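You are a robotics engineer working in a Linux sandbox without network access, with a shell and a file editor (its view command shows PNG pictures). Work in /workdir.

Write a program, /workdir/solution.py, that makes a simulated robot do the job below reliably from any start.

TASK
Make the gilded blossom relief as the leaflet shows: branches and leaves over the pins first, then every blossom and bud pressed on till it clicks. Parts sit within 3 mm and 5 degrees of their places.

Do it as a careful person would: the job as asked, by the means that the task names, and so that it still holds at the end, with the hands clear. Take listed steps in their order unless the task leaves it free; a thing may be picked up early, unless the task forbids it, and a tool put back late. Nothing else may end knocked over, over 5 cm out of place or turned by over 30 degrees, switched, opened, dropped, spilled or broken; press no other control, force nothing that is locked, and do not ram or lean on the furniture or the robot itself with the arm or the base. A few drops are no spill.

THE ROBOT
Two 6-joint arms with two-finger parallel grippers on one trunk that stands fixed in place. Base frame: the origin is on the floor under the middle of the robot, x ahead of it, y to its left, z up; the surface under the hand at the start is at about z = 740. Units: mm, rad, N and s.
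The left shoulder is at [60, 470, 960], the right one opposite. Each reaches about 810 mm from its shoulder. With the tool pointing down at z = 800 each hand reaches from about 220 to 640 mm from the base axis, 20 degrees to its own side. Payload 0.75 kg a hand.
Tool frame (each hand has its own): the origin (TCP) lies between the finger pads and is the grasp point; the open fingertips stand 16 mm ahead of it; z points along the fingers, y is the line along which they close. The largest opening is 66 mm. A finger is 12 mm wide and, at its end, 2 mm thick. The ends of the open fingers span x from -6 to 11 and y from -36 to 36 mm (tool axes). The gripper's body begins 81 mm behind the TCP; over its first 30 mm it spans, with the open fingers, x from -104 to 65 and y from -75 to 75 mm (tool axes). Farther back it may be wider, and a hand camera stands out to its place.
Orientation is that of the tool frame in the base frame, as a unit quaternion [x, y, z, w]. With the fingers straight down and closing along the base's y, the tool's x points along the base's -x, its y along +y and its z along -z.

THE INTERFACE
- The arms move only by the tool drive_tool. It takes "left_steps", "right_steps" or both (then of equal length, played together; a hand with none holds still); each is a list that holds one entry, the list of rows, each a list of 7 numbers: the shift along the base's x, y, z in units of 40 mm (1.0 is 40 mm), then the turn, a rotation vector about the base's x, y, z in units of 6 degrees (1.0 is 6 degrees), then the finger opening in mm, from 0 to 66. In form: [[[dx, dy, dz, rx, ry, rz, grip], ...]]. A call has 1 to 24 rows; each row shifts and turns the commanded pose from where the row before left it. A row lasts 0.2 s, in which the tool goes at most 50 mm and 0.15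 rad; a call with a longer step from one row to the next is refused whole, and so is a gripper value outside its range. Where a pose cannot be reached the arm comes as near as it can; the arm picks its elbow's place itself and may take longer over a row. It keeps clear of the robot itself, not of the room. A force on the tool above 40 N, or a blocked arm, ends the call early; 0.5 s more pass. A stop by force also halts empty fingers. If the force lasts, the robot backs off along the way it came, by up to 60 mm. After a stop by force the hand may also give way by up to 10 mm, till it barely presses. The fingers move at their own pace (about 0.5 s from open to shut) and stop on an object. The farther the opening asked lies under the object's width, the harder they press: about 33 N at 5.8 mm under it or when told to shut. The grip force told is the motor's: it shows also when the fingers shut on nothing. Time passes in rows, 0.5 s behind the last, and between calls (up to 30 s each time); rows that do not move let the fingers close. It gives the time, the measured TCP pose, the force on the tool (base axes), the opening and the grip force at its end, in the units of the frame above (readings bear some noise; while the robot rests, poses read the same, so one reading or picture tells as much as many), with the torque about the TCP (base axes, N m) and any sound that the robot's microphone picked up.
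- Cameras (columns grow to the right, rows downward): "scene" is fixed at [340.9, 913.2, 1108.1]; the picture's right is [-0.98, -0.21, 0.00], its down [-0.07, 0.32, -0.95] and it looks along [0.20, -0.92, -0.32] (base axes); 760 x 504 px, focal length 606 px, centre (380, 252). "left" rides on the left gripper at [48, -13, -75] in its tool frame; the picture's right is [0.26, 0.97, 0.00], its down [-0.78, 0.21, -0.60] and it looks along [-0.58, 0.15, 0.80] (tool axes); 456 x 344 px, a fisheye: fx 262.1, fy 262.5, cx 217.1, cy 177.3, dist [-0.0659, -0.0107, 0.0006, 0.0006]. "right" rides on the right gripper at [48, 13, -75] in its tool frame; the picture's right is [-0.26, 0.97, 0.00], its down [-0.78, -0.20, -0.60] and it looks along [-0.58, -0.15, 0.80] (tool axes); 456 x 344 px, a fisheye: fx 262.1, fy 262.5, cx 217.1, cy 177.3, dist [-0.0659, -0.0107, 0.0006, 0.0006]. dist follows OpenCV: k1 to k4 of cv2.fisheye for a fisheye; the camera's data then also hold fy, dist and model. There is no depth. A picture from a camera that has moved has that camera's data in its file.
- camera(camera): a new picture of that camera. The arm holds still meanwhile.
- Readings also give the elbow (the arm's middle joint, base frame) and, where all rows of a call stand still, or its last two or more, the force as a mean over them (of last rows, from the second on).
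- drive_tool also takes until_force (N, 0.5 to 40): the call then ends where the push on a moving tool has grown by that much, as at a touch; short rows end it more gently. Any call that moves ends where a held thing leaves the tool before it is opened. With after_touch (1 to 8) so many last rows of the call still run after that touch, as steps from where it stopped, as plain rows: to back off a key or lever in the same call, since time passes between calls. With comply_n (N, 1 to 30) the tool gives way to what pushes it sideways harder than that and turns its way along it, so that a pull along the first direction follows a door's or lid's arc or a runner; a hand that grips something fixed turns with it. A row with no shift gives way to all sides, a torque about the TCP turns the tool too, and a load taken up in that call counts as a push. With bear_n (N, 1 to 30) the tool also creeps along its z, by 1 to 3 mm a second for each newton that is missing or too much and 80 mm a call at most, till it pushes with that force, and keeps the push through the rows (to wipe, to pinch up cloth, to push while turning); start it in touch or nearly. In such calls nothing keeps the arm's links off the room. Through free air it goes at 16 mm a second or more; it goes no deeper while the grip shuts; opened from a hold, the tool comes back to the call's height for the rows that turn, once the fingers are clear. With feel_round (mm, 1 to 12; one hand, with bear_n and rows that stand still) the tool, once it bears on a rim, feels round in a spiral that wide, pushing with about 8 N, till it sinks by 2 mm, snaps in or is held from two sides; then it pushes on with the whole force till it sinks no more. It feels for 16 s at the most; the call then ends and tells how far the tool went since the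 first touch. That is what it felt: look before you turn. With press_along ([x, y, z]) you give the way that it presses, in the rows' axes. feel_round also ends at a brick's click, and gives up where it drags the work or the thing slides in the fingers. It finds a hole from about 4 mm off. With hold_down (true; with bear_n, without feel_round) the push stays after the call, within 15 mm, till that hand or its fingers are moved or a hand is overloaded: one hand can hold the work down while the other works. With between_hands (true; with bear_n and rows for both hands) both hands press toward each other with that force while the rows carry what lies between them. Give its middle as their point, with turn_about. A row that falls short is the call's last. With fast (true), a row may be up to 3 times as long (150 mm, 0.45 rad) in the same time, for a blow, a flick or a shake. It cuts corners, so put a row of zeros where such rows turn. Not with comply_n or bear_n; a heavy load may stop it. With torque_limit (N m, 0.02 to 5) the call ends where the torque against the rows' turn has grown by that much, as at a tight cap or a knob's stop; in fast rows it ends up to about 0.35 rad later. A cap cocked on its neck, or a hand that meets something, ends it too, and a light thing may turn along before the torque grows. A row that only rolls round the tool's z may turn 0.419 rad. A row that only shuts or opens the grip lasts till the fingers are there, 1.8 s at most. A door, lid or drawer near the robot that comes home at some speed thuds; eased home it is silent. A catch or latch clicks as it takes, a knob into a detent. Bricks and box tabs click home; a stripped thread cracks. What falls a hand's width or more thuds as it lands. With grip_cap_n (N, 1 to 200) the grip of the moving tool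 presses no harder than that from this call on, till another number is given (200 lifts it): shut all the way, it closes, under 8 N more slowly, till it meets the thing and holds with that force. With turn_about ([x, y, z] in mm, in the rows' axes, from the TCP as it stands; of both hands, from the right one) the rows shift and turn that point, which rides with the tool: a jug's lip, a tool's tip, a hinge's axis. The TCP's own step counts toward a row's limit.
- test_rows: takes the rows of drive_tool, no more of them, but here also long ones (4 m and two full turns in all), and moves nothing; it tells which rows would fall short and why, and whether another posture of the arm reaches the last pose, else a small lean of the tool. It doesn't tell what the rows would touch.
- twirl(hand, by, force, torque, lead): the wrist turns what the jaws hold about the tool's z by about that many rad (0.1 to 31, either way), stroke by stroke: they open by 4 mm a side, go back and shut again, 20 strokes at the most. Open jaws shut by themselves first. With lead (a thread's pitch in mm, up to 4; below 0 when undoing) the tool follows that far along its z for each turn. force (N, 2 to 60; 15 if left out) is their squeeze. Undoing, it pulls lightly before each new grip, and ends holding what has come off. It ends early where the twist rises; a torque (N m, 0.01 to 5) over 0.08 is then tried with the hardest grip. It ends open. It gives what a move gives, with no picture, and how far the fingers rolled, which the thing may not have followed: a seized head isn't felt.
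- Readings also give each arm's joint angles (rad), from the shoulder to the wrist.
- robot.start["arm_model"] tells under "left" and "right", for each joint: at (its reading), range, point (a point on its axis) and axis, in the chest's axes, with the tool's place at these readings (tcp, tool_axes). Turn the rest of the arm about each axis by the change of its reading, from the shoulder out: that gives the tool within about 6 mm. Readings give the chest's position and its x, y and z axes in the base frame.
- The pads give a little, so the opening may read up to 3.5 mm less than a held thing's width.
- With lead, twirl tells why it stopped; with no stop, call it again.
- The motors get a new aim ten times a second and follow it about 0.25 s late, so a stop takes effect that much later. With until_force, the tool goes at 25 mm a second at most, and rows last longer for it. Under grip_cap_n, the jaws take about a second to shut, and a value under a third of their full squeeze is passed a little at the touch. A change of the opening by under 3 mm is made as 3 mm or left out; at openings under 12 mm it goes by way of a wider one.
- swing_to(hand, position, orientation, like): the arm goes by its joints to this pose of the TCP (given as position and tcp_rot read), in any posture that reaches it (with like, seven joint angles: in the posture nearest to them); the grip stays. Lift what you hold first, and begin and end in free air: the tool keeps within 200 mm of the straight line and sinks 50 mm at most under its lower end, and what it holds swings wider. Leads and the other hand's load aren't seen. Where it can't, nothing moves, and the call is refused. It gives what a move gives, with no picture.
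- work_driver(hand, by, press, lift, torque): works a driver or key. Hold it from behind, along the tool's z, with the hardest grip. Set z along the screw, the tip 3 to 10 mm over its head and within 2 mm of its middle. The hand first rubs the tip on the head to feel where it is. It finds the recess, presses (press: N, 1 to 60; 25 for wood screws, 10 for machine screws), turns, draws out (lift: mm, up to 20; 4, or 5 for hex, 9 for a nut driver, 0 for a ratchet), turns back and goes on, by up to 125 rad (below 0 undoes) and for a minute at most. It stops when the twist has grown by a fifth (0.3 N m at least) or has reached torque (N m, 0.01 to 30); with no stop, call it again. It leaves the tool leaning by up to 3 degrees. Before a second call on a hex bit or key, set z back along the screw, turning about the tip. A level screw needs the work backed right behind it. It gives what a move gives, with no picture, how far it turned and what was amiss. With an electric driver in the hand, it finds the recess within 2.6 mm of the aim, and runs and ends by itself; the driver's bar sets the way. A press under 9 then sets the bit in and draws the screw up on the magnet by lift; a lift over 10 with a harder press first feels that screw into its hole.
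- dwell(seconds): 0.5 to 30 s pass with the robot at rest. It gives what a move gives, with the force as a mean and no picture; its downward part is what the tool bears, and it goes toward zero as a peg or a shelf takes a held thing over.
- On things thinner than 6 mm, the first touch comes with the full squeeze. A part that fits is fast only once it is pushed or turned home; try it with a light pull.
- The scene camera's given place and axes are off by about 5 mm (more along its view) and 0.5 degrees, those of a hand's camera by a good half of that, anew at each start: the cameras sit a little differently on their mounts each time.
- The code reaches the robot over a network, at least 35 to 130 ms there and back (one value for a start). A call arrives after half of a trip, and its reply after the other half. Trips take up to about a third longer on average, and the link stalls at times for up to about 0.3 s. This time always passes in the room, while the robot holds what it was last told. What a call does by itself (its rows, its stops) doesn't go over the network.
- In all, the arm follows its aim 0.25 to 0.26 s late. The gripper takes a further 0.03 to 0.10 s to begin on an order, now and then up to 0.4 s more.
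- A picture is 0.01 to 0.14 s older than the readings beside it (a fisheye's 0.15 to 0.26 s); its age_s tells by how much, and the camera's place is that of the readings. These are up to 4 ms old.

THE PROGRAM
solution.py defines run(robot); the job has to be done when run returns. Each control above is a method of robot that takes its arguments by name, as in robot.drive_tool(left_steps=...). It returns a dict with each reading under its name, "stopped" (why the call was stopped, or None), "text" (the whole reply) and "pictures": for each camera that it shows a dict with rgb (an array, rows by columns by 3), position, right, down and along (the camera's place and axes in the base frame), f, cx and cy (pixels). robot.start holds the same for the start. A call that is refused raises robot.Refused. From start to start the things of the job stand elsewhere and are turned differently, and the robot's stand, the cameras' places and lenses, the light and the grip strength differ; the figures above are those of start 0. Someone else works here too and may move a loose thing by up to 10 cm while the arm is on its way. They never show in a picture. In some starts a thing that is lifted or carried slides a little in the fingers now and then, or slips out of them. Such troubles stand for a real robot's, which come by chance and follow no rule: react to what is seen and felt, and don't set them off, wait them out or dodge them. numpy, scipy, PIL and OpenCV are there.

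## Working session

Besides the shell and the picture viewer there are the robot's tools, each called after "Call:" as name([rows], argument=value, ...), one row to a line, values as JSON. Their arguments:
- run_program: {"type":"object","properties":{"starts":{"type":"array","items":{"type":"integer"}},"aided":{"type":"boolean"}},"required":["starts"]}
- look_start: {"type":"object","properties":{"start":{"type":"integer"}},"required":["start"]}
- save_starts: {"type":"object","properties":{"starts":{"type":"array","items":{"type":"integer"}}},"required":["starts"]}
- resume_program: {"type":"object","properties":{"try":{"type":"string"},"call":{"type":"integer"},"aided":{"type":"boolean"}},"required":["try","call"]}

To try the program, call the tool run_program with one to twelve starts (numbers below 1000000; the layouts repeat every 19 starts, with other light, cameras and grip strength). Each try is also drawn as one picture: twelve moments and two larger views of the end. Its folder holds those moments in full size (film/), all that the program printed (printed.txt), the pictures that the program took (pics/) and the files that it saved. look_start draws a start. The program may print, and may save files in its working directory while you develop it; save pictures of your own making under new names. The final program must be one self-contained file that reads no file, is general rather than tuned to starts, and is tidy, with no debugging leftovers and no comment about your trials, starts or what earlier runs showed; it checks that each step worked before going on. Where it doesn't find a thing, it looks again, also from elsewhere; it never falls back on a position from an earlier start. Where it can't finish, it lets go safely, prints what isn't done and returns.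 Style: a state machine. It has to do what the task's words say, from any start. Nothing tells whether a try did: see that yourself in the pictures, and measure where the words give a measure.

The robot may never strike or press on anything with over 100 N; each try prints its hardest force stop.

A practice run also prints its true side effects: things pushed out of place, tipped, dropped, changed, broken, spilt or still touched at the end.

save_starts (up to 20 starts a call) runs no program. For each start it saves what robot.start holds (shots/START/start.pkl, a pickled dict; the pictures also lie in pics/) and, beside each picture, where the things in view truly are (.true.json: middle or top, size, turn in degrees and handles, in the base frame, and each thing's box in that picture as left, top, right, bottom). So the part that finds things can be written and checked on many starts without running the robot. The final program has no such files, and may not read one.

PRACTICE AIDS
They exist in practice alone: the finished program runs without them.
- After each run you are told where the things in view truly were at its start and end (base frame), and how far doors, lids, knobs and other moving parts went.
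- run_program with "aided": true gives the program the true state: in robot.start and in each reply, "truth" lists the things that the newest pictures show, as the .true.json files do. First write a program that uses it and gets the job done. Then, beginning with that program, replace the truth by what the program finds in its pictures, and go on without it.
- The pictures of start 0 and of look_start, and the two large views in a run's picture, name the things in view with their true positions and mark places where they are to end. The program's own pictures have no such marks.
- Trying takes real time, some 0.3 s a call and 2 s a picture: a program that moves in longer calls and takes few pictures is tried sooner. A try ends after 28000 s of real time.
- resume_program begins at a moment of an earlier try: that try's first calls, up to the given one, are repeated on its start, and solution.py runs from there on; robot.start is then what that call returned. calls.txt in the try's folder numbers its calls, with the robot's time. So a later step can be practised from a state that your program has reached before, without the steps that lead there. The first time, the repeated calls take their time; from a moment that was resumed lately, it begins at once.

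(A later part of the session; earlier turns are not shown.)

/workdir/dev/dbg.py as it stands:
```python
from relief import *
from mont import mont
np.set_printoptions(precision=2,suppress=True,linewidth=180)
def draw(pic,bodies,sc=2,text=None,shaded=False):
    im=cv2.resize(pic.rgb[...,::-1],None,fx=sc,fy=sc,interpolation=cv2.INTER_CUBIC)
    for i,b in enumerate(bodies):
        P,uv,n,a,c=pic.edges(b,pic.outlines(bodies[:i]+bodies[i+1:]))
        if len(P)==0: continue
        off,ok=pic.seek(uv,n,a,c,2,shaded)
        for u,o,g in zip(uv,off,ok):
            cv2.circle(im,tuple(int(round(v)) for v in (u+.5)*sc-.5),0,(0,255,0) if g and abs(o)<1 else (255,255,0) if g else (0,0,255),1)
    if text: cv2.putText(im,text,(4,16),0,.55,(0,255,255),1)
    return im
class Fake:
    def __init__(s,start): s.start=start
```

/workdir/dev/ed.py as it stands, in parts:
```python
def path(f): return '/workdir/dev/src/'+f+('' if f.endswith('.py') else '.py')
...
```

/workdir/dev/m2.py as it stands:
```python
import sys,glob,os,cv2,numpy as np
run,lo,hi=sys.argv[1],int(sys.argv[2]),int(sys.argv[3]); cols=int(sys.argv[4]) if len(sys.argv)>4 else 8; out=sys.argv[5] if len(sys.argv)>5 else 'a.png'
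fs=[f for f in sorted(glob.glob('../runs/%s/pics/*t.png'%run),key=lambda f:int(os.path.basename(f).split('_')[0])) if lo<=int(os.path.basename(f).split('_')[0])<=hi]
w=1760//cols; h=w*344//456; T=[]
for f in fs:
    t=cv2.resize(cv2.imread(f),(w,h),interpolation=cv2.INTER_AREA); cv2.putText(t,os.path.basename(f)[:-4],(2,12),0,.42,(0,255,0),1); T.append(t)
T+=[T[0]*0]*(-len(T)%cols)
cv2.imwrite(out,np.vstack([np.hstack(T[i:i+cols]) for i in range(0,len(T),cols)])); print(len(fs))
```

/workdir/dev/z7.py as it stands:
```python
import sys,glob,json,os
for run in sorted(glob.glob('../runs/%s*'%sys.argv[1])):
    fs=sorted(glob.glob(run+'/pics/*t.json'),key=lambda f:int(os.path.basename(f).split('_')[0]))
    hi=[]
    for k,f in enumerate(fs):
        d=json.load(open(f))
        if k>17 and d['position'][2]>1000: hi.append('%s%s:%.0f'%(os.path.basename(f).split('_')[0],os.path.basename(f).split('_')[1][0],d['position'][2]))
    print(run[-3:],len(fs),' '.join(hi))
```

Call:
run_program(starts=[456,448,449,450,451,452,453,454,455,457,458,459])

```text
start 456: the program ran to its end; ended at 1509 s after 1266 calls; force stops 0; side effects: none; picture: runs/068_start456/film.png
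truly, at the start (base frame, mm): gilded panel middle [536.0, -75.0, 758.0], turned -91.0 degrees; thick branch middle [387.0, 198.0, 744.0], turned -126.0 degrees; long branch middle [606.0, 191.0, 744.0], turned -132.0 degrees; forked branch middle [356.0, 370.0, 744.0], turned -98.0 degrees; bent branch middle [528.0, 211.0, 744.0], turned -83.0 degrees; leaf rosette middle [620.0, 125.0, 744.0], turned -111.0 degrees; leaf rosette middle [696.0, 197.0, 744.0], turned -66.0 degrees; leaf rosette middle [710.0, 306.0, 744.0], turned 0.0 degrees; white blossom middle [366.0, -298.0, 747.0], turned -85.0 degrees; white blossom middle [505.0, -373.0, 747.0], turned -57.0 degrees; white blossom middle [579.0, -425.0, 747.0], turned -44.0 degrees; white blossom middle [502.0, -548.0, 747.0], turned -11.0 degrees; white blossom middle [736.0, -284.0, 747.0], turned 12.0 degrees; pink blossom middle [442.0, -322.0, 747.0], turned 53.0 degrees; pink blossom middle [395.0, -411.0, 747.0], turned 94.0 degrees; pink blossom middle [614.0, -294.0, 747.0], turned 122.0 degrees
truly, at the end (base frame, mm): gilded panel middle [524.0, -65.0, 758.0], turned -94.0 degrees; thick branch middle [468.0, 20.0, 764.0], turned -94.0 degrees; long branch middle [558.0, -130.0, 764.0], turned -94.0 degrees; forked branch middle [554.0, 11.0, 764.0], turned -94.0 degrees; bent branch middle [477.0, -122.0, 764.0], turned -94.0 degrees; leaf rosette middle [584.0, -49.0, 764.0], turned -154.0 degrees; leaf rosette middle [518.0, -149.0, 764.0], turned -154.0 degrees; leaf rosette middle [439.0, -19.0, 764.0], turned -94.0 degrees; white blossom middle [467.0, -86.0, 776.0], turned -22.0 degrees; white blossom middle [492.0, -17.0, 776.0], turned 51.0 degrees; white blossom middle [461.0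, 45.0, 776.0], turned 52.0 degrees; white blossom middle [569.0, -143.0, 776.0], turned 122.0 degrees; white blossom middle [583.0, 7.0, 776.0], turned 121.0 degrees; pink blossom middle [530.0, -85.0, 776.0], turned 121.0 degrees; pink blossom middle [468.0, -151.0, 776.0], turned -166.0 degrees; pink blossom middle [524.0, 24.0, 776.0], turned 122.0 degrees
The relief is made.

start 448: the program ran to its end; ended at 1502 s after 1225 calls; force stops 0; side effects: none; picture: runs/068_start448/film.png
truly, at the start (base frame, mm): gilded panel middle [559.0, 9.0, 758.0], turned -88.0 degrees; thick branch middle [307.0, 187.0, 744.0], turned -99.0 degrees; long branch middle [615.0, 318.0, 744.0], turned -145.0 degrees; forked branch middle [599.0, 494.0, 744.0], turned -103.0 degrees; bent branch middle [434.0, 259.0, 744.0], turned -71.0 degrees; leaf rosette middle [707.0, 215.0, 744.0], turned -93.0 degrees; leaf rosette middle [554.0, 377.0, 744.0], turned -36.0 degrees; leaf rosette middle [702.0, 360.0, 744.0], turned -31.0 degrees; white blossom middle [404.0, -81.0, 747.0], turned -103.0 degrees; white blossom middle [396.0, -198.0, 747.0], turned -35.0 degrees; white blossom middle [663.0, -314.0, 747.0], turned -9.0 degrees; white blossom middle [511.0, -434.0, 747.0], turned 29.0 degrees; white blossom middle [649.0, -189.0, 747.0], turned 19.0 degrees; pink blossom middle [312.0, -182.0, 747.0], turned 54.0 degrees; pink blossom middle [493.0, -349.0, 747.0], turned 107.0 degrees; pink blossom middle [584.0, -190.0, 747.0], turned 113.0 degrees
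truly, at the end (base frame, mm): gilded panel middle [554.0, 3.0, 758.0], turned -95.0 degrees; thick branch middle [500.0, 89.0, 764.0], turned -95.0 degrees; long branch middle [586.0, -63.0, 764.0], turned -95.0 degrees; forked branch middle [586.0, 78.0, 764.0], turned -95.0 degrees; bent branch middle [506.0, -53.0, 764.0], turned -95.0 degrees; leaf rosette middle [545.0, -81.0, 764.0], turned 84.0 degrees; leaf rosette middle [470.0, 51.0, 764.0], turned -95.0 degrees; leaf rosette middle [615.0, 18.0, 764.0], turned -95.0 degrees; white blossom middle [497.0, -17.0, 776.0], turned -96.0 degrees; white blossom middle [597.0, -76.0, 776.0], turned 49.0 degrees; white blossom middle [615.0, 73.0, 776.0], turned 50.0 degrees; white blossom middle [523.0, 51.0, 776.0], turned 121.0 degrees; white blossom middle [493.0, 114.0, 776.0], turned 48.0 degrees; pink blossom middle [496.0, -82.0, 776.0], turned 121.0 degrees; pink blossom middle [636.0, -34.0, 776.0], turned 121.0 degrees; pink blossom middle [601.0, 124.0, 776.0], turned -168.0 degrees
The relief is made.

start 449: the program ran to its end; ended at 1561 s after 1302 calls; force stops 0; side effects: none; picture: runs/068_start449/film.png
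truly, at the start (base frame, mm): gilded panel middle [542.0, 21.0, 758.0], turned -92.0 degrees; thick branch middle [396.0, 304.0, 744.0], turned -130.0 degrees; long branch middle [631.0, 309.0, 744.0], turned -115.0 degrees; forked branch middle [594.0, 466.0, 744.0], turned -81.0 degrees; bent branch middle [512.0, 306.0, 744.0], turned -91.0 degrees; leaf rosette middle [699.0, 138.0, 744.0], turned -87.0 degrees; leaf rosette middle [760.0, 298.0, 744.0], turned -42.0 degrees; leaf rosette middle [750.0, 387.0, 744.0], turned -57.0 degrees; white blossom middle [449.0, -211.0, 747.0], turned -91.0 degrees; white blossom middle [388.0, -171.0, 747.0], turned -83.0 degrees; white blossom middle [587.0, -338.0, 747.0], turned -32.0 degrees; white blossom middle [515.0, -382.0, 747.0], turned 5.0 degrees; white blossom middle [642.0, -225.0, 747.0], turned 36.0 degrees; pink blossom middle [444.0, -314.0, 747.0], turned 40.0 degrees; pink blossom middle [461.0, -371.0, 747.0], turned 102.0 degrees; pink blossom middle [571.0, -182.0, 747.0], turned 96.0 degrees
truly, at the end (base frame, mm): gilded panel middle [537.0, 7.0, 758.0], turned -88.0 degrees; thick branch middle [474.0, 86.0, 764.0], turned -88.0 degrees; long branch middle [577.0, -55.0, 764.0], turned -88.0 degrees; forked branch middle [560.0, 85.0, 764.0], turned -88.0 degrees; bent branch middle [496.0, -55.0, 764.0], turned -88.0 degrees; leaf rosette middle [596.0, 28.0, 764.0], turned 152.0 degrees; leaf rosette middle [539.0, -78.0, 764.0], turned -148.0 degrees; white blossom middle [589.0, -67.0, 776.0], turned -16.0 degrees; white blossom middle [501.0, 51.0, 776.0], turned -16.0 degrees; white blossom middle [483.0, -20.0, 776.0], turned 55.0 degrees; white blossom middle [590.0, 83.0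, 776.0], turned 56.0 degrees; pink blossom middle [545.0, -13.0, 776.0], turned 127.0 degrees; pink blossom middle [489.0, -85.0, 776.0], turned -161.0 degrees; pink blossom middle [622.0, -21.0, 776.0], turned 128.0 degrees; pink blossom middle [569.0, 133.0, 776.0], turned -161.0 degrees; pink blossom middle [529.0, 94.0, 776.0], turned -160.0 degrees
The relief is made.

start 450: the program ran to its end; ended at 1440 s after 1189 calls; force stops 0; side effects: none; picture: runs/068_start450/film.png
truly, at the start (base frame, mm): gilded panel middle [532.0, 11.0, 758.0], turned -87.0 degrees; thick branch middle [301.0, 255.0, 744.0], turned -133.0 degrees; long branch middle [633.0, 343.0, 744.0], turned -97.0 degrees; forked branch middle [355.0, 453.0, 744.0], turned -73.0 degrees; bent branch middle [494.0, 343.0, 744.0], turned -106.0 degrees; leaf rosette middle [690.0, 172.0, 744.0], turned -71.0 degrees; leaf rosette middle [711.0, 256.0, 744.0], turned -77.0 degrees; leaf rosette middle [582.0, 250.0, 744.0], turned -13.0 degrees; white blossom middle [313.0, -88.0, 747.0], turned -113.0 degrees; white blossom middle [515.0, -270.0, 747.0], turned -64.0 degrees; white blossom middle [663.0, -266.0, 747.0], turned 9.0 degrees; white blossom middle [368.0, -383.0, 747.0], turned -3.0 degrees; white blossom middle [666.0, -208.0, 747.0], turned 71.0 degrees; pink blossom middle [394.0, -231.0, 747.0], turned 59.0 degrees; pink blossom middle [571.0, -336.0, 747.0], turned 89.0 degrees; pink blossom middle [456.0, -201.0, 747.0], turned 95.0 degrees
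truly, at the end (base frame, mm): gilded panel middle [527.0, 6.0, 758.0], turned -89.0 degrees; thick branch middle [465.0, 85.0, 764.0], turned -89.0 degrees; long branch middle [566.0, -56.0, 764.0], turned -89.0 degrees; forked branch middle [551.0, 84.0, 764.0], turned -89.0 degrees; bent branch middle [485.0, -55.0, 764.0], turned -89.0 degrees; leaf rosette middle [586.0, 27.0, 764.0], turned 151.0 degrees; leaf rosette middle [527.0, -79.0, 764.0], turned -149.0 degrees; leaf rosette middle [438.0, 44.0, 764.0], turned -29.0 degrees; white blossom middle [578.0, -69.0, 776.0], turned -90.0 degrees; white blossom middle [491.0, 50.0, 776.0], turned 55.0 degrees; white blossom middle [581.0, 82.0, 776.0], turned 55.0 degrees; white blossom middle [472.0, -20.0, 776.0], turned 54.0 degrees; white blossom middle [455.0, 110.0, 776.0], turned 126.0 degrees; pink blossom middle [535.0, -14.0, 776.0], turned 127.0 degrees; pink blossom middle [520.0, 94.0, 776.0], turned 128.0 degrees; pink blossom middle [612.0, -23.0, 776.0], turned 127.0 degrees
The relief is made.

start 451: the program ran to its end; ended at 1452 s after 1206 calls; force stops 0; side effects: none; picture: runs/068_start451/film.png
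truly, at the start (base frame, mm): gilded panel middle [493.0, 13.0, 758.0], turned -94.0 degrees; thick branch middle [391.0, 279.0, 744.0], turned -111.0 degrees; long branch middle [586.0, 327.0, 744.0], turned -99.0 degrees; forked branch middle [570.0, 451.0, 744.0], turned -86.0 degrees; bent branch middle [536.0, 294.0, 744.0], turned -72.0 degrees; leaf rosette middle [655.0, 188.0, 744.0], turned -76.0 degrees; leaf rosette middle [728.0, 256.0, 744.0], turned -54.0 degrees; leaf rosette middle [727.0, 337.0, 744.0], turned -43.0 degrees; white blossom middle [372.0, -194.0, 747.0], turned -120.0 degrees; white blossom middle [509.0, -275.0, 747.0], turned -41.0 degrees; white blossom middle [666.0, -312.0, 747.0], turned -8.0 degrees; white blossom middle [379.0, -292.0, 747.0], turned -10.0 degrees; white blossom middle [650.0, -190.0, 747.0], turned 6.0 degrees; pink blossom middle [443.0, -239.0, 747.0], turned 69.0 degrees; pink blossom middle [439.0, -299.0, 747.0], turned 81.0 degrees; pink blossom middle [669.0, -104.0, 747.0], turned 137.0 degrees
truly, at the end (base frame, mm): gilded panel middle [494.0, -4.0, 758.0], turned -90.0 degrees; thick branch middle [434.0, 77.0, 764.0], turned -90.0 degrees; long branch middle [532.0, -67.0, 764.0], turned -90.0 degrees; forked branch middle [520.0, 74.0, 764.0], turned -90.0 degrees; bent branch middle [451.0, -64.0, 764.0], turned -90.0 degrees; leaf rosette middle [554.0, 16.0, 764.0], turned -149.0 degrees; leaf rosette middle [407.0, 36.0, 764.0], turned -29.0 degrees; white blossom middle [439.0, -29.0, 776.0], turned -90.0 degrees; white blossom middle [459.0, 41.0, 776.0], turned 55.0 degrees; white blossom middle [425.0, 101.0, 776.0], turned 55.0 degrees; white blossom middle [544.0, -79.0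, 776.0], turned 54.0 degrees; white blossom middle [550.0, 71.0, 776.0], turned 53.0 degrees; pink blossom middle [502.0, -24.0, 776.0], turned 53.0 degrees; pink blossom middle [530.0, 121.0, 776.0], turned -162.0 degrees; pink blossom middle [444.0, -94.0, 776.0], turned -91.0 degrees; pink blossom middle [489.0, 84.0, 776.0], turned -162.0 degrees
The relief is made.

start 452: the program ran to its end; ended at 1395 s after 1146 calls; force stops 0; side effects: none; picture: runs/068_start452/film.png
truly, at the start (base frame, mm): gilded panel middle [539.0, 13.0, 758.0], turned -88.0 degrees; thick branch middle [327.0, 253.0, 744.0], turned -98.0 degrees; long branch middle [629.0, 347.0, 744.0], turned -98.0 degrees; forked branch middle [379.0, 449.0, 744.0], turned -62.0 degrees; bent branch middle [484.0, 282.0, 744.0], turned -100.0 degrees; leaf rosette middle [672.0, 208.0, 744.0], turned -73.0 degrees; leaf rosette middle [725.0, 273.0, 744.0], turned -33.0 degrees; leaf rosette middle [586.0, 253.0, 744.0], turned -50.0 degrees; white blossom middle [453.0, -181.0, 747.0], turned -101.0 degrees; white blossom middle [511.0, -254.0, 747.0], turned -47.0 degrees; white blossom middle [644.0, -343.0, 747.0], turned -36.0 degrees; white blossom middle [375.0, -384.0, 747.0], turned 12.0 degrees; white blossom middle [642.0, -216.0, 747.0], turned 15.0 degrees; pink blossom middle [362.0, -279.0, 747.0], turned 92.0 degrees; pink blossom middle [493.0, -350.0, 747.0], turned 100.0 degrees; pink blossom middle [580.0, -193.0, 747.0], turned 114.0 degrees
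truly, at the end (base frame, mm): gilded panel middle [531.0, 11.0, 758.0], turned -91.0 degrees; thick branch middle [471.0, 92.0, 764.0], turned -91.0 degrees; long branch middle [568.0, -52.0, 764.0], turned -91.0 degrees; forked branch middle [557.0, 88.0, 764.0], turned -91.0 degrees; bent branch middle [488.0, -49.0, 764.0], turned -91.0 degrees; leaf rosette middle [590.0, 30.0, 764.0], turned -90.0 degrees; leaf rosette middle [529.0, -74.0, 764.0], turned -151.0 degrees; leaf rosette middle [444.0, 51.0, 764.0], turned -90.0 degrees; white blossom middle [580.0, -65.0, 776.0], turned -19.0 degrees; white blossom middle [496.0, 56.0, 776.0], turned 54.0 degrees; white blossom middle [462.0, 117.0, 776.0], turned 56.0 degrees; white blossom middle [476.0, -13.0, 776.0], turned 53.0 degrees; white blossom middle [587.0, 86.0, 776.0], turned 54.0 degrees; pink blossom middle [480.0, -79.0, 776.0], turned -163.0 degrees; pink blossom middle [615.0, -20.0, 776.0], turned 125.0 degrees; pink blossom middle [527.0, 99.0, 776.0], turned 125.0 degrees
The relief is made.

start 453: the program ran to its end; ended at 1394 s after 1204 calls; force stops 0; side effects: none; picture: runs/068_start453/film.png
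truly, at the start (base frame, mm): gilded panel middle [505.0, 29.0, 758.0], turned -82.0 degrees; thick branch middle [400.0, 292.0, 744.0], turned -112.0 degrees; long branch middle [646.0, 325.0, 744.0], turned -109.0 degrees; forked branch middle [381.0, 477.0, 744.0], turned -88.0 degrees; bent branch middle [527.0, 293.0, 744.0], turned -93.0 degrees; leaf rosette middle [678.0, 155.0, 744.0], turned -73.0 degrees; leaf rosette middle [703.0, 254.0, 744.0], turned -90.0 degrees; leaf rosette middle [735.0, 374.0, 744.0], turned -33.0 degrees; white blossom middle [327.0, -88.0, 747.0], turned -110.0 degrees; white blossom middle [430.0, -204.0, 747.0], turned -56.0 degrees; white blossom middle [607.0, -305.0, 747.0], turned -35.0 degrees; white blossom middle [322.0, -378.0, 747.0], turned 16.0 degrees; white blossom middle [682.0, -172.0, 747.0], turned 62.0 degrees; pink blossom middle [389.0, -277.0, 747.0], turned 83.0 degrees; pink blossom middle [503.0, -257.0, 747.0], turned 110.0 degrees; pink blossom middle [575.0, -173.0, 747.0], turned 136.0 degrees
truly, at the end (base frame, mm): gilded panel middle [497.0, 11.0, 758.0], turned -77.0 degrees; thick branch middle [420.0, 76.0, 764.0], turned -77.0 degrees; long branch middle [548.0, -42.0, 764.0], turned -77.0 degrees; forked branch middle [505.0, 92.0, 764.0], turned -77.0 degrees; bent branch middle [469.0, -57.0, 764.0], turned -77.0 degrees; leaf rosette middle [515.0, -72.0, 764.0], turned -138.0 degrees; leaf rosette middle [551.0, 43.0, 764.0], turned -77.0 degrees; leaf rosette middle [403.0, 30.0, 764.0], turned -77.0 degrees; white blossom middle [453.0, 47.0, 776.0], turned -77.0 degrees; white blossom middle [449.0, -26.0, 776.0], turned -6.0 degrees; white blossom middle [406.0, 98.0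, 776.0], turned -6.0 degrees; white blossom middle [562.0, -52.0, 776.0], turned 139.0 degrees; white blossom middle [534.0, 96.0, 776.0], turned -149.0 degrees; pink blossom middle [468.0, -88.0, 776.0], turned 139.0 degrees; pink blossom middle [587.0, 0.0, 776.0], turned 138.0 degrees; pink blossom middle [505.0, 140.0, 776.0], turned -150.0 degrees
The relief is made.

start 454: the program ran to its end; ended at 1394 s after 1152 calls; force stops 0; side effects: none; picture: runs/068_start454/film.png
truly, at the start (base frame, mm): gilded panel middle [554.0, 19.0, 758.0], turned -85.0 degrees; thick branch middle [341.0, 248.0, 744.0], turned -106.0 degrees; long branch middle [613.0, 306.0, 744.0], turned -105.0 degrees; forked branch middle [391.0, 416.0, 744.0], turned -66.0 degrees; bent branch middle [515.0, 296.0, 744.0], turned -94.0 degrees; leaf rosette middle [695.0, 224.0, 744.0], turned -101.0 degrees; leaf rosette middle [713.0, 287.0, 744.0], turned -76.0 degrees; leaf rosette middle [741.0, 372.0, 744.0], turned -53.0 degrees; white blossom middle [400.0, -158.0, 747.0], turned -91.0 degrees; white blossom middle [503.0, -258.0, 747.0], turned -49.0 degrees; white blossom middle [650.0, -295.0, 747.0], turned -58.0 degrees; white blossom middle [416.0, -332.0, 747.0], turned 12.0 degrees; white blossom middle [672.0, -200.0, 747.0], turned 45.0 degrees; pink blossom middle [333.0, -230.0, 747.0], turned 89.0 degrees; pink blossom middle [508.0, -322.0, 747.0], turned 66.0 degrees; pink blossom middle [598.0, -180.0, 747.0], turned 102.0 degrees
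truly, at the end (base frame, mm): gilded panel middle [548.0, 10.0, 758.0], turned -91.0 degrees; thick branch middle [489.0, 92.0, 764.0], turned -91.0 degrees; long branch middle [585.0, -53.0, 764.0], turned -91.0 degrees; forked branch middle [575.0, 87.0, 764.0], turned -91.0 degrees; bent branch middle [505.0, -49.0, 764.0], turned -91.0 degrees; leaf rosette middle [608.0, 29.0, 764.0], turned -149.0 degrees; leaf rosette middle [461.0, 51.0, 764.0], turned 149.0 degrees; leaf rosette middle [546.0, -75.0, 764.0], turned -149.0 degrees; white blossom middle [597.0, -66.0, 776.0], turned -19.0 degrees; white blossom middle [514.0, 56.0, 776.0], turned 55.0 degrees; white blossom middle [605.0, 84.0, 776.0], turned -18.0 degrees; white blossom middle [493.0, -14.0, 776.0], turned 53.0 degrees; pink blossom middle [556.0, -10.0, 776.0], turned 125.0 degrees; pink blossom middle [545.0, 98.0, 776.0], turned 53.0 degrees; pink blossom middle [633.0, -21.0, 776.0], turned 125.0 degrees; pink blossom middle [586.0, 134.0, 776.0], turned -163.0 degrees
The relief is made.

start 455: the program ran to its end; ended at 1408 s after 1134 calls; force stops 0; side effects: none; picture: runs/068_start455/film.png
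truly, at the start (base frame, mm): gilded panel middle [486.0, 1.0, 758.0], turned -87.0 degrees; thick branch middle [412.0, 289.0, 744.0], turned -144.0 degrees; long branch middle [604.0, 288.0, 744.0], turned -132.0 degrees; forked branch middle [376.0, 452.0, 744.0], turned -114.0 degrees; bent branch middle [565.0, 342.0, 744.0], turned -114.0 degrees; leaf rosette middle [708.0, 175.0, 744.0], turned -115.0 degrees; leaf rosette middle [695.0, 292.0, 744.0], turned -58.0 degrees; leaf rosette middle [701.0, 391.0, 744.0], turned -79.0 degrees; white blossom middle [331.0, -71.0, 747.0], turned -75.0 degrees; white blossom middle [516.0, -256.0, 747.0], turned -68.0 degrees; white blossom middle [630.0, -292.0, 747.0], turned -35.0 degrees; white blossom middle [343.0, -418.0, 747.0], turned -4.0 degrees; white blossom middle [638.0, -207.0, 747.0], turned 20.0 degrees; pink blossom middle [453.0, -284.0, 747.0], turned 92.0 degrees; pink blossom middle [401.0, -260.0, 747.0], turned 90.0 degrees; pink blossom middle [647.0, -128.0, 747.0], turned 110.0 degrees
truly, at the end (base frame, mm): gilded panel middle [487.0, -1.0, 758.0], turned -86.0 degrees; thick branch middle [421.0, 75.0, 764.0], turned -86.0 degrees; long branch middle [529.0, -62.0, 764.0], turned -86.0 degrees; forked branch middle [507.0, 78.0, 764.0], turned -86.0 degrees; bent branch middle [448.0, -65.0, 764.0], turned -86.0 degrees; leaf rosette middle [492.0, -86.0, 764.0], turned -27.0 degrees; leaf rosette middle [396.0, 32.0, 764.0], turned -146.0 degrees; leaf rosette middle [544.0, 23.0, 764.0], turned -86.0 degrees; white blossom middle [449.0, 41.0, 776.0], turned -14.0 degrees; white blossom middle [542.0, -73.0, 776.0], turned -14.0 degrees; white blossom middle [410.0, 99.0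, 776.0], turned 58.0 degrees; white blossom middle [433.0, -30.0, 776.0], turned 58.0 degrees; white blossom middle [537.0, 77.0, 776.0], turned 58.0 degrees; pink blossom middle [514.0, 126.0, 776.0], turned -159.0 degrees; pink blossom middle [496.0, -21.0, 776.0], turned -159.0 degrees; pink blossom middle [476.0, 86.0, 776.0], turned -157.0 degrees
The relief is made.

start 457: the program ran to its end; ended at 1568 s after 1294 calls; force stops 0; side effects: none; picture: runs/068_start457/film.png
truly, at the start (base frame, mm): gilded panel middle [514.0, 31.0, 758.0], turned -76.0 degrees; thick branch middle [413.0, 306.0, 744.0], turned -114.0 degrees; long branch middle [595.0, 317.0, 744.0], turned -124.0 degrees; forked branch middle [472.0, 494.0, 744.0], turned -48.0 degrees; bent branch middle [517.0, 322.0, 744.0], turned -93.0 degrees; leaf rosette middle [701.0, 186.0, 744.0], turned -89.0 degrees; leaf rosette middle [639.0, 240.0, 744.0], turned -98.0 degrees; leaf rosette middle [715.0, 268.0, 744.0], turned -63.0 degrees; white blossom middle [396.0, -201.0, 747.0], turned -76.0 degrees; white blossom middle [519.0, -263.0, 747.0], turned -46.0 degrees; white blossom middle [456.0, -198.0, 747.0], turned -67.0 degrees; white blossom middle [326.0, -405.0, 747.0], turned 39.0 degrees; white blossom middle [682.0, -204.0, 747.0], turned 34.0 degrees; pink blossom middle [460.0, -307.0, 747.0], turned 60.0 degrees; pink blossom middle [530.0, -355.0, 747.0], turned 98.0 degrees; pink blossom middle [575.0, -175.0, 747.0], turned 114.0 degrees
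truly, at the end (base frame, mm): gilded panel middle [512.0, 26.0, 758.0], turned -80.0 degrees; thick branch middle [439.0, 95.0, 764.0], turned -80.0 degrees; long branch middle [561.0, -29.0, 764.0], turned -80.0 degrees; forked branch middle [524.0, 107.0, 764.0], turned -80.0 degrees; bent branch middle [481.0, -41.0, 764.0], turned -80.0 degrees; leaf rosette middle [526.0, -58.0, 764.0], turned -22.0 degrees; leaf rosette middle [567.0, 56.0, 764.0], turned -139.0 degrees; leaf rosette middle [419.0, 50.0, 764.0], turned 101.0 degrees; white blossom middle [463.0, -8.0, 776.0], turned -8.0 degrees; white blossom middle [425.0, 118.0, 776.0], turned 65.0 degrees; white blossom middle [470.0, 64.0, 776.0], turned -8.0 degrees; white blossom middle [574.0, -39.0, 776.0], turned 135.0 degrees; white blossom middle [554.0, 109.0, 776.0], turned 64.0 degrees; pink blossom middle [524.0, 8.0, 776.0], turned 135.0 degrees; pink blossom middle [478.0, -71.0, 776.0], turned -152.0 degrees; pink blossom middle [526.0, 155.0, 776.0], turned 136.0 degrees
The relief is made.

start 458: the program ran to its end; ended at 1378 s after 1190 calls; force stops 0; side effects: none; picture: runs/068_start458/film.png
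truly, at the start (base frame, mm): gilded panel middle [550.0, 16.0, 758.0], turned -92.0 degrees; thick branch middle [382.0, 278.0, 744.0], turned -149.0 degrees; long branch middle [622.0, 291.0, 744.0], turned -122.0 degrees; forked branch middle [441.0, 474.0, 744.0], turned -101.0 degrees; bent branch middle [510.0, 308.0, 744.0], turned -85.0 degrees; leaf rosette middle [696.0, 214.0, 744.0], turned -89.0 degrees; leaf rosette middle [686.0, 289.0, 744.0], turned -63.0 degrees; leaf rosette middle [680.0, 388.0, 744.0], turned -32.0 degrees; white blossom middle [355.0, -162.0, 747.0], turned -67.0 degrees; white blossom middle [447.0, -190.0, 747.0], turned -29.0 degrees; white blossom middle [502.0, -255.0, 747.0], turned -4.0 degrees; white blossom middle [428.0, -422.0, 747.0], turned -25.0 degrees; white blossom middle [642.0, -221.0, 747.0], turned 20.0 degrees; pink blossom middle [440.0, -249.0, 747.0], turned 65.0 degrees; pink blossom middle [564.0, -309.0, 747.0], turned 107.0 degrees; pink blossom middle [576.0, -219.0, 747.0], turned 109.0 degrees
truly, at the end (base frame, mm): gilded panel middle [546.0, 6.0, 758.0], turned -93.0 degrees; thick branch middle [491.0, 90.0, 764.0], turned -93.0 degrees; long branch middle [581.0, -59.0, 764.0], turned -93.0 degrees; forked branch middle [576.0, 82.0, 764.0], turned -93.0 degrees; bent branch middle [500.0, -51.0, 764.0], turned -93.0 degrees; leaf rosette middle [540.0, -78.0, 764.0], turned -154.0 degrees; leaf rosette middle [607.0, 23.0, 764.0], turned -153.0 degrees; leaf rosette middle [461.0, 52.0, 764.0], turned -153.0 degrees; white blossom middle [514.0, 53.0, 776.0], turned -21.0 degrees; white blossom middle [592.0, -71.0, 776.0], turned 50.0 degrees; white blossom middle [483.0, 116.0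, 776.0], turned 50.0 degrees; white blossom middle [490.0, -15.0, 776.0], turned 49.0 degrees; white blossom middle [606.0, 78.0, 776.0], turned 50.0 degrees; pink blossom middle [553.0, -14.0, 776.0], turned 123.0 degrees; pink blossom middle [629.0, -29.0, 776.0], turned 123.0 degrees; pink blossom middle [546.0, 95.0, 776.0], turned 121.0 degrees
The relief is made.

start 459: the program ran to its end; ended at 1536 s after 1270 calls; force stops 0; side effects: none; picture: runs/068_start459/film.png
truly, at the start (base frame, mm): gilded panel middle [549.0, 2.0, 758.0], turned -90.0 degrees; thick branch middle [470.0, 272.0, 744.0], turned -101.0 degrees; long branch middle [631.0, 319.0, 744.0], turned -113.0 degrees; forked branch middle [503.0, 479.0, 744.0], turned -71.0 degrees; bent branch middle [404.0, 299.0, 744.0], turned -102.0 degrees; leaf rosette middle [634.0, 207.0, 744.0], turned -76.0 degrees; leaf rosette middle [729.0, 231.0, 744.0], turned -71.0 degrees; leaf rosette middle [674.0, 308.0, 744.0], turned -75.0 degrees; white blossom middle [341.0, -80.0, 747.0], turned -120.0 degrees; white blossom middle [532.0, -265.0, 747.0], turned -63.0 degrees; white blossom middle [687.0, -340.0, 747.0], turned -60.0 degrees; white blossom middle [396.0, -397.0, 747.0], turned -32.0 degrees; white blossom middle [644.0, -228.0, 747.0], turned 36.0 degrees; pink blossom middle [372.0, -168.0, 747.0], turned 45.0 degrees; pink blossom middle [580.0, -326.0, 747.0], turned 83.0 degrees; pink blossom middle [582.0, -206.0, 747.0], turned 122.0 degrees
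truly, at the end (base frame, mm): gilded panel middle [549.0, -1.0, 758.0], turned -89.0 degrees; thick branch middle [487.0, 79.0, 764.0], turned -89.0 degrees; long branch middle [589.0, -63.0, 764.0], turned -89.0 degrees; forked branch middle [573.0, 77.0, 764.0], turned -89.0 degrees; bent branch middle [508.0, -62.0, 764.0], turned -89.0 degrees; leaf rosette middle [608.0, 20.0, 764.0], turned -88.0 degrees; leaf rosette middle [550.0, -85.0, 764.0], turned -149.0 degrees; leaf rosette middle [461.0, 38.0, 764.0], turned -149.0 degrees; white blossom middle [514.0, 44.0, 776.0], turned -89.0 degrees; white blossom middle [495.0, -27.0, 776.0], turned -17.0 degrees; white blossom middle [603.0, 75.0, 776.0], turned -17.0 degrees; white blossom middle [600.0, -75.0, 776.0], turned 55.0 degrees; pink blossom middle [557.0, -20.0, 776.0], turned 127.0 degrees; pink blossom middle [543.0, 87.0, 776.0], turned 127.0 degrees; pink blossom middle [583.0, 125.0, 776.0], turned -161.0 degrees; pink blossom middle [501.0, -92.0, 776.0], turned -90.0 degrees
The relief is made.
```

```bash
cd /workdir/dev; python3 z6.py 068 2>&1 | tail -30; python3 z7.py 068 2>&1 | tail -40
```

```text
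448 seen 16 of 20; worst xy 2.0 z 1.3 turn 1.4 unseen ['leaf rosette(-40, -87)', 'bud(85, 0)', 'pink blossom(90, -50)', 'white blossom(25, -55)']
449 seen 20 of 20; worst xy 1.9 z 1.5 turn 0.8 unseen []
450 seen 20 of 20; worst xy 1.8 z 1.8 turn 1.3 unseen []
451 seen 20 of 20; worst xy 1.2 z 2.5 turn 1.8 unseen []
452 seen 20 of 20; worst xy 2.0 z 1.8 turn 1.8 unseen []
453 seen 20 of 20; worst xy 1.5 z 1.7 turn 1.0 unseen []
454 seen 20 of 20; worst xy 1.0 z 1.7 turn 1.8 unseen []
455 seen 18 of 20; worst xy 1.1 z 1.3 turn 1.7 unseen ['bud(85, 0)', 'pink blossom(90, -50)']
456 seen 20 of 20; worst xy 1.3 z 1.6 turn 1.6 unseen []
457 seen 20 of 20; worst xy 1.7 z 1.5 turn 1.5 unseen []
458 seen 20 of 20; worst xy 1.0 z 2.4 turn 1.2 unseen []
459 seen 17 of 20; worst xy 1.3 z 1.1 turn 1.1 unseen ['leaf rosette(-40, -87)', 'bud(-40, -87)', 'white blossom(-105, -70)']
448 206 
449 209 
450 199 579l:1013
451 188 
452 187 
453 198 
454 188 
455 190 
456 192 
457 201 
458 182 
459 214 
```

View /workdir/dev/a.png

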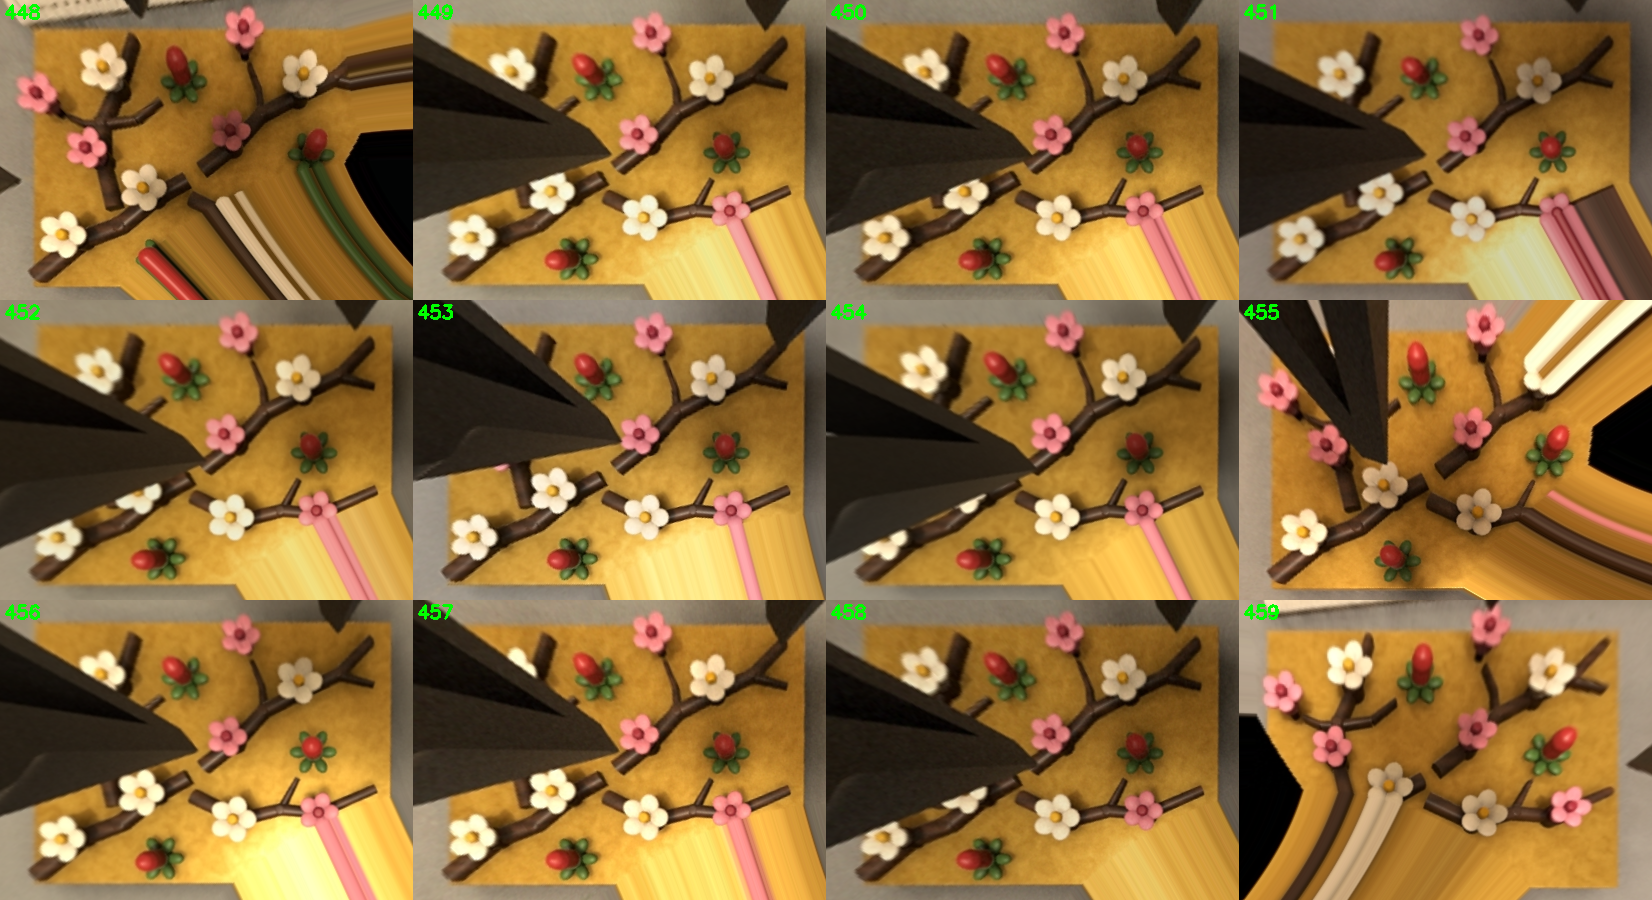

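```bash
cd /workdir/dev && cat z6.py | cut -c1-240; python3 m2.py 068_start450 545 625 5 b.png
```

```text
"""rectified view of the panel at the end of each run, with every place measured in the last pictures"""
import sys,glob,json,os
from dbg import *
places=[(k,*k.middle,FACE) for k in BRANCHES]+[(LEAF,u,v,FACE) for u,v in LEAF_PINS]+[(BUD,u,v,29.) for u,v in LEAF_PINS]+[(PINK,u,v,29.) for u,v in PINK_PINS]+[(WHITE,u,v,29.) for u,v in WHITE_PINS]
solids=[moved(k.solids,shift(u,v,z)) for k,u,v,z in places]
tiles=[]
for run in sorted(glob.glob('../runs/%s*'%sys.argv[1])):
    fs=sorted(glob.glob(run+'/pics/*t.png'),key=lambda f:int(os.path.basename(f).split('_')[0]))[-7:]
    best=None; seen={}
    for f in fs:
        d=json.load(open(f[:-3]+'json')); d['rgb']=cv2.imread(f)[...,::-1]; p=Picture(d); cam=p.told
        br=sum(solids[:4],[])
        poses=[pose@t for _,pose in p.candidates(PANEL,cam,740,(500,0),280,2) for t in PANEL.turns]
        ms=[p.match(PANEL.solids[:1]+sum(solids,[]),inv(cam)@P,spread(.06,.06,.1,15,15,10),widest=24) for P in poses if abs(wrap(yaw_of(P)+np.pi/2))<1]
        if not ms: continue
        m=max(ms,key=lambda m:m.merit)
        if m.score<.5: continue
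        m=p.match(PANEL.solids[:1]+sum(solids,[]),m.pose,spread(.02,.02,.02,5,5,5),widest=6)
        g=np.stack(np.meshgrid(np.arange(-165,165,.8),np.arange(120,-120,-.8)),-1); px=p.project(apply(m.pose,np.dstack([g,np.full(g.shape[:2],30.)])))
        cover=p.shows(px).mean()
        if best is None or m.agreeing*cover**4>best[0]: best=m.agreeing*cover**4,sample(p.rgb,px),f
        for i,(k,u,v,z) in enumerate(places):
            seat=m.pose@shift(u,v,z); others=[(PANEL.solids[:1]+sum(solids[:i]+solids[i+1:],[]),m.pose)]
            q=p.match(k.solids,seat,spread(.03,.03,1e-3 if k is BUD else .08,1.5,1.5,2),others)
            if q.score>.55 and q.agreeing>20 and q.merit>seen.get(i,(0,))[0]:
                e=inv(seat)@q.pose; seen[i]=q.merit,norm(e[:2,3]),abs(e[2,3]),abs(yaw_of(e))/DEG
    a=np.array(list(seen.values()))
    print(run[-3:],'seen',len(seen),'of 20; worst xy %.1f z %.1f turn %.1f'%tuple(a[:,1:].max(0)),'unseen',[places[i][0].name+str(places[i][1:3]) for i in range(20) if i not in seen],flush=True)
    t=best[1][...,::-1].copy(); cv2.putText(t,run[-3:],(4,18),0,.6,(0,255,0),2); tiles.append(t)
cv2.imwrite('a.png',np.vstack([np.hstack(tiles[i:i+4]) for i in range(0,len(tiles),4)]))
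12
```

View /workdir/dev/b.png

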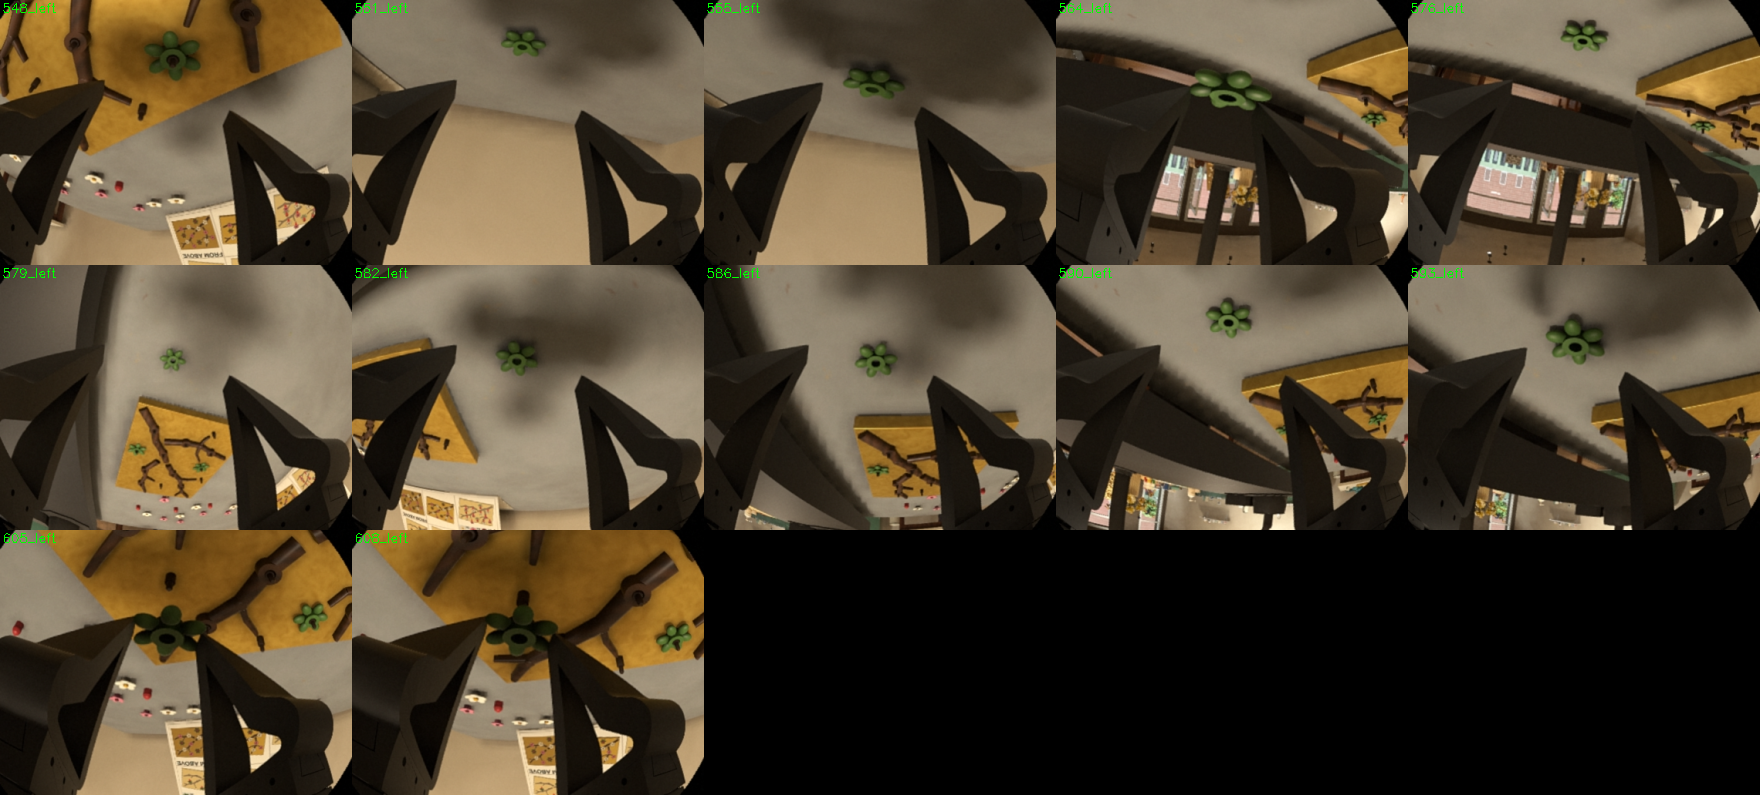

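```bash
cd /workdir/dev && sed -e 's/\[-7:\]/[-13:]/' -e "s#sorted(glob.glob('../runs/%s\*'%sys.argv\[1\]))#['../runs/068_start%s'%s for s in sys.argv[1:]]#" z6.py > z6b.py && python3 z6b.py 448 455 459 2>&1 | tail; for s in 448 449 450 451 452 453 454 455 456 457 458 459; do cat ../runs/068_start$s/printed.txt; done | sort | uniq -c; cmp ../solution.py solution_068.py && echo same; grep -n "open(\|import \|truth\|start [0-9]" ../solution.py | head -20; sed -n 1,30p ../solution.py
```

```text
448 seen 19 of 20; worst xy 2.0 z 1.0 turn 1.4 unseen ['pink blossom(90, -50)']
455 seen 19 of 20; worst xy 1.4 z 1.7 turn 1.1 unseen ['pink blossom(90, -50)']
459 seen 17 of 20; worst xy 1.3 z 1.1 turn 1.1 unseen ['leaf rosette(-40, -87)', 'bud(-40, -87)', 'white blossom(-105, -70)']
     12 The relief is made.
same
9:from functools import cache, cached_property
10:from itertools import chain, combinations, islice, permutations, product
12:import cv2
13:import numpy as np
14:from scipy.linalg import block_diag
15:from scipy.optimize import linear_sum_assignment
16:from scipy.spatial.transform import Rotation
2173:    def reopen(self):
"""Makes the gilded blossom relief.

The hand cameras find the panel and the parts by laying solid models of them on the pictures, and the same fits keep
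the arms calibrated. The panel is drawn within reach, the branches and the leaf rosettes are threaded over its pins,
every blossom and bud is pressed on till it clicks, and the panel is pushed back. `Job` is the state machine.

Lengths are in mm, angles in rad and forces in N. A pose is a 4 x 4 matrix, in the base frame unless told otherwise.
"""
from functools import cache, cached_property
from itertools import chain, combinations, islice, permutations, product

import cv2
import numpy as np
from scipy.linalg import block_diag
from scipy.optimize import linear_sum_assignment
from scipy.spatial.transform import Rotation

UP = np.array([0., 0., 1.])
DEG = np.pi / 180


# ---------------------------------------------------------------- geometry

def first(items):
    return items[0]


def rx(a):
    return np.array([[1, 0, 0], [0, np.cos(a), -np.sin(a)], [0, np.sin(a), np.cos(a)]])
```

View /workdir/runs/068_start456/film.png

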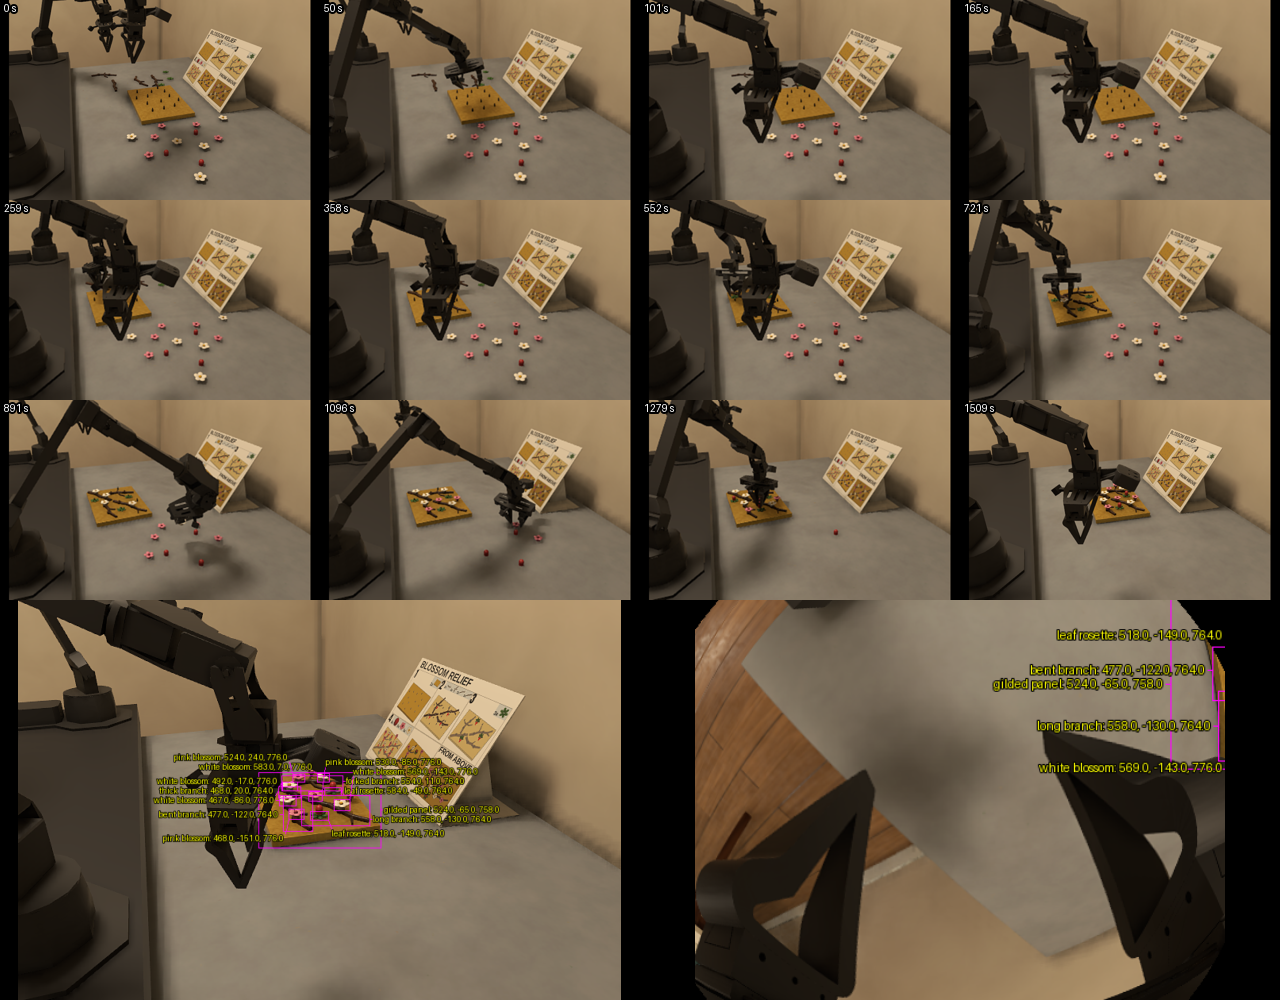

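```bash
cd /workdir/dev && ls ../runs/068_start459 ../runs/068_start459/film | head -40 | tr '\n' ' '; echo; sed -e 's/\[-13:\]/[-26:]/' z6b.py > z6c.py && python3 z6c.py 455 459 2>&1 | grep seen; python3 - <<'EOF'
import glob,os,cv2,numpy as np
T=[]
for s in (455,459):
    fs=sorted(glob.glob('/workdir/runs/068_start%d/pics/*t.png'%s),key=lambda f:int(os.path.basename(f).split('_')[0]))[-8:]
    for f in fs:
        t=cv2.resize(cv2.imread(f),(420,317)); cv2.putText(t,'%d %s'%(s,os.path.basename(f)[:-4]),(2,14),0,.5,(0,255,0),1); T.append(t)
cv2.imwrite('b.png',np.vstack([np.hstack(T[i:i+4]) for i in range(0,16,4)]))
EOF
```

```text
../runs/068_start459: calls.txt film film.png pics printed.txt solution.py  ../runs/068_start459/film: 00_0s.png 01_50s.png 02_97s.png 03_160s.png 04_250s.png 05_385s.png 06_528s.png 07_723s.png 08_899s.png 09_1106s.png 10_1296s.png 11_1536s.png 
455 seen 19 of 20; worst xy 1.4 z 1.7 turn 1.1 unseen ['pink blossom(90, -50)']
459 seen 18 of 20; worst xy 1.2 z 1.1 turn 1.8 unseen ['leaf rosette(-40, -87)', 'bud(-40, -87)']
```

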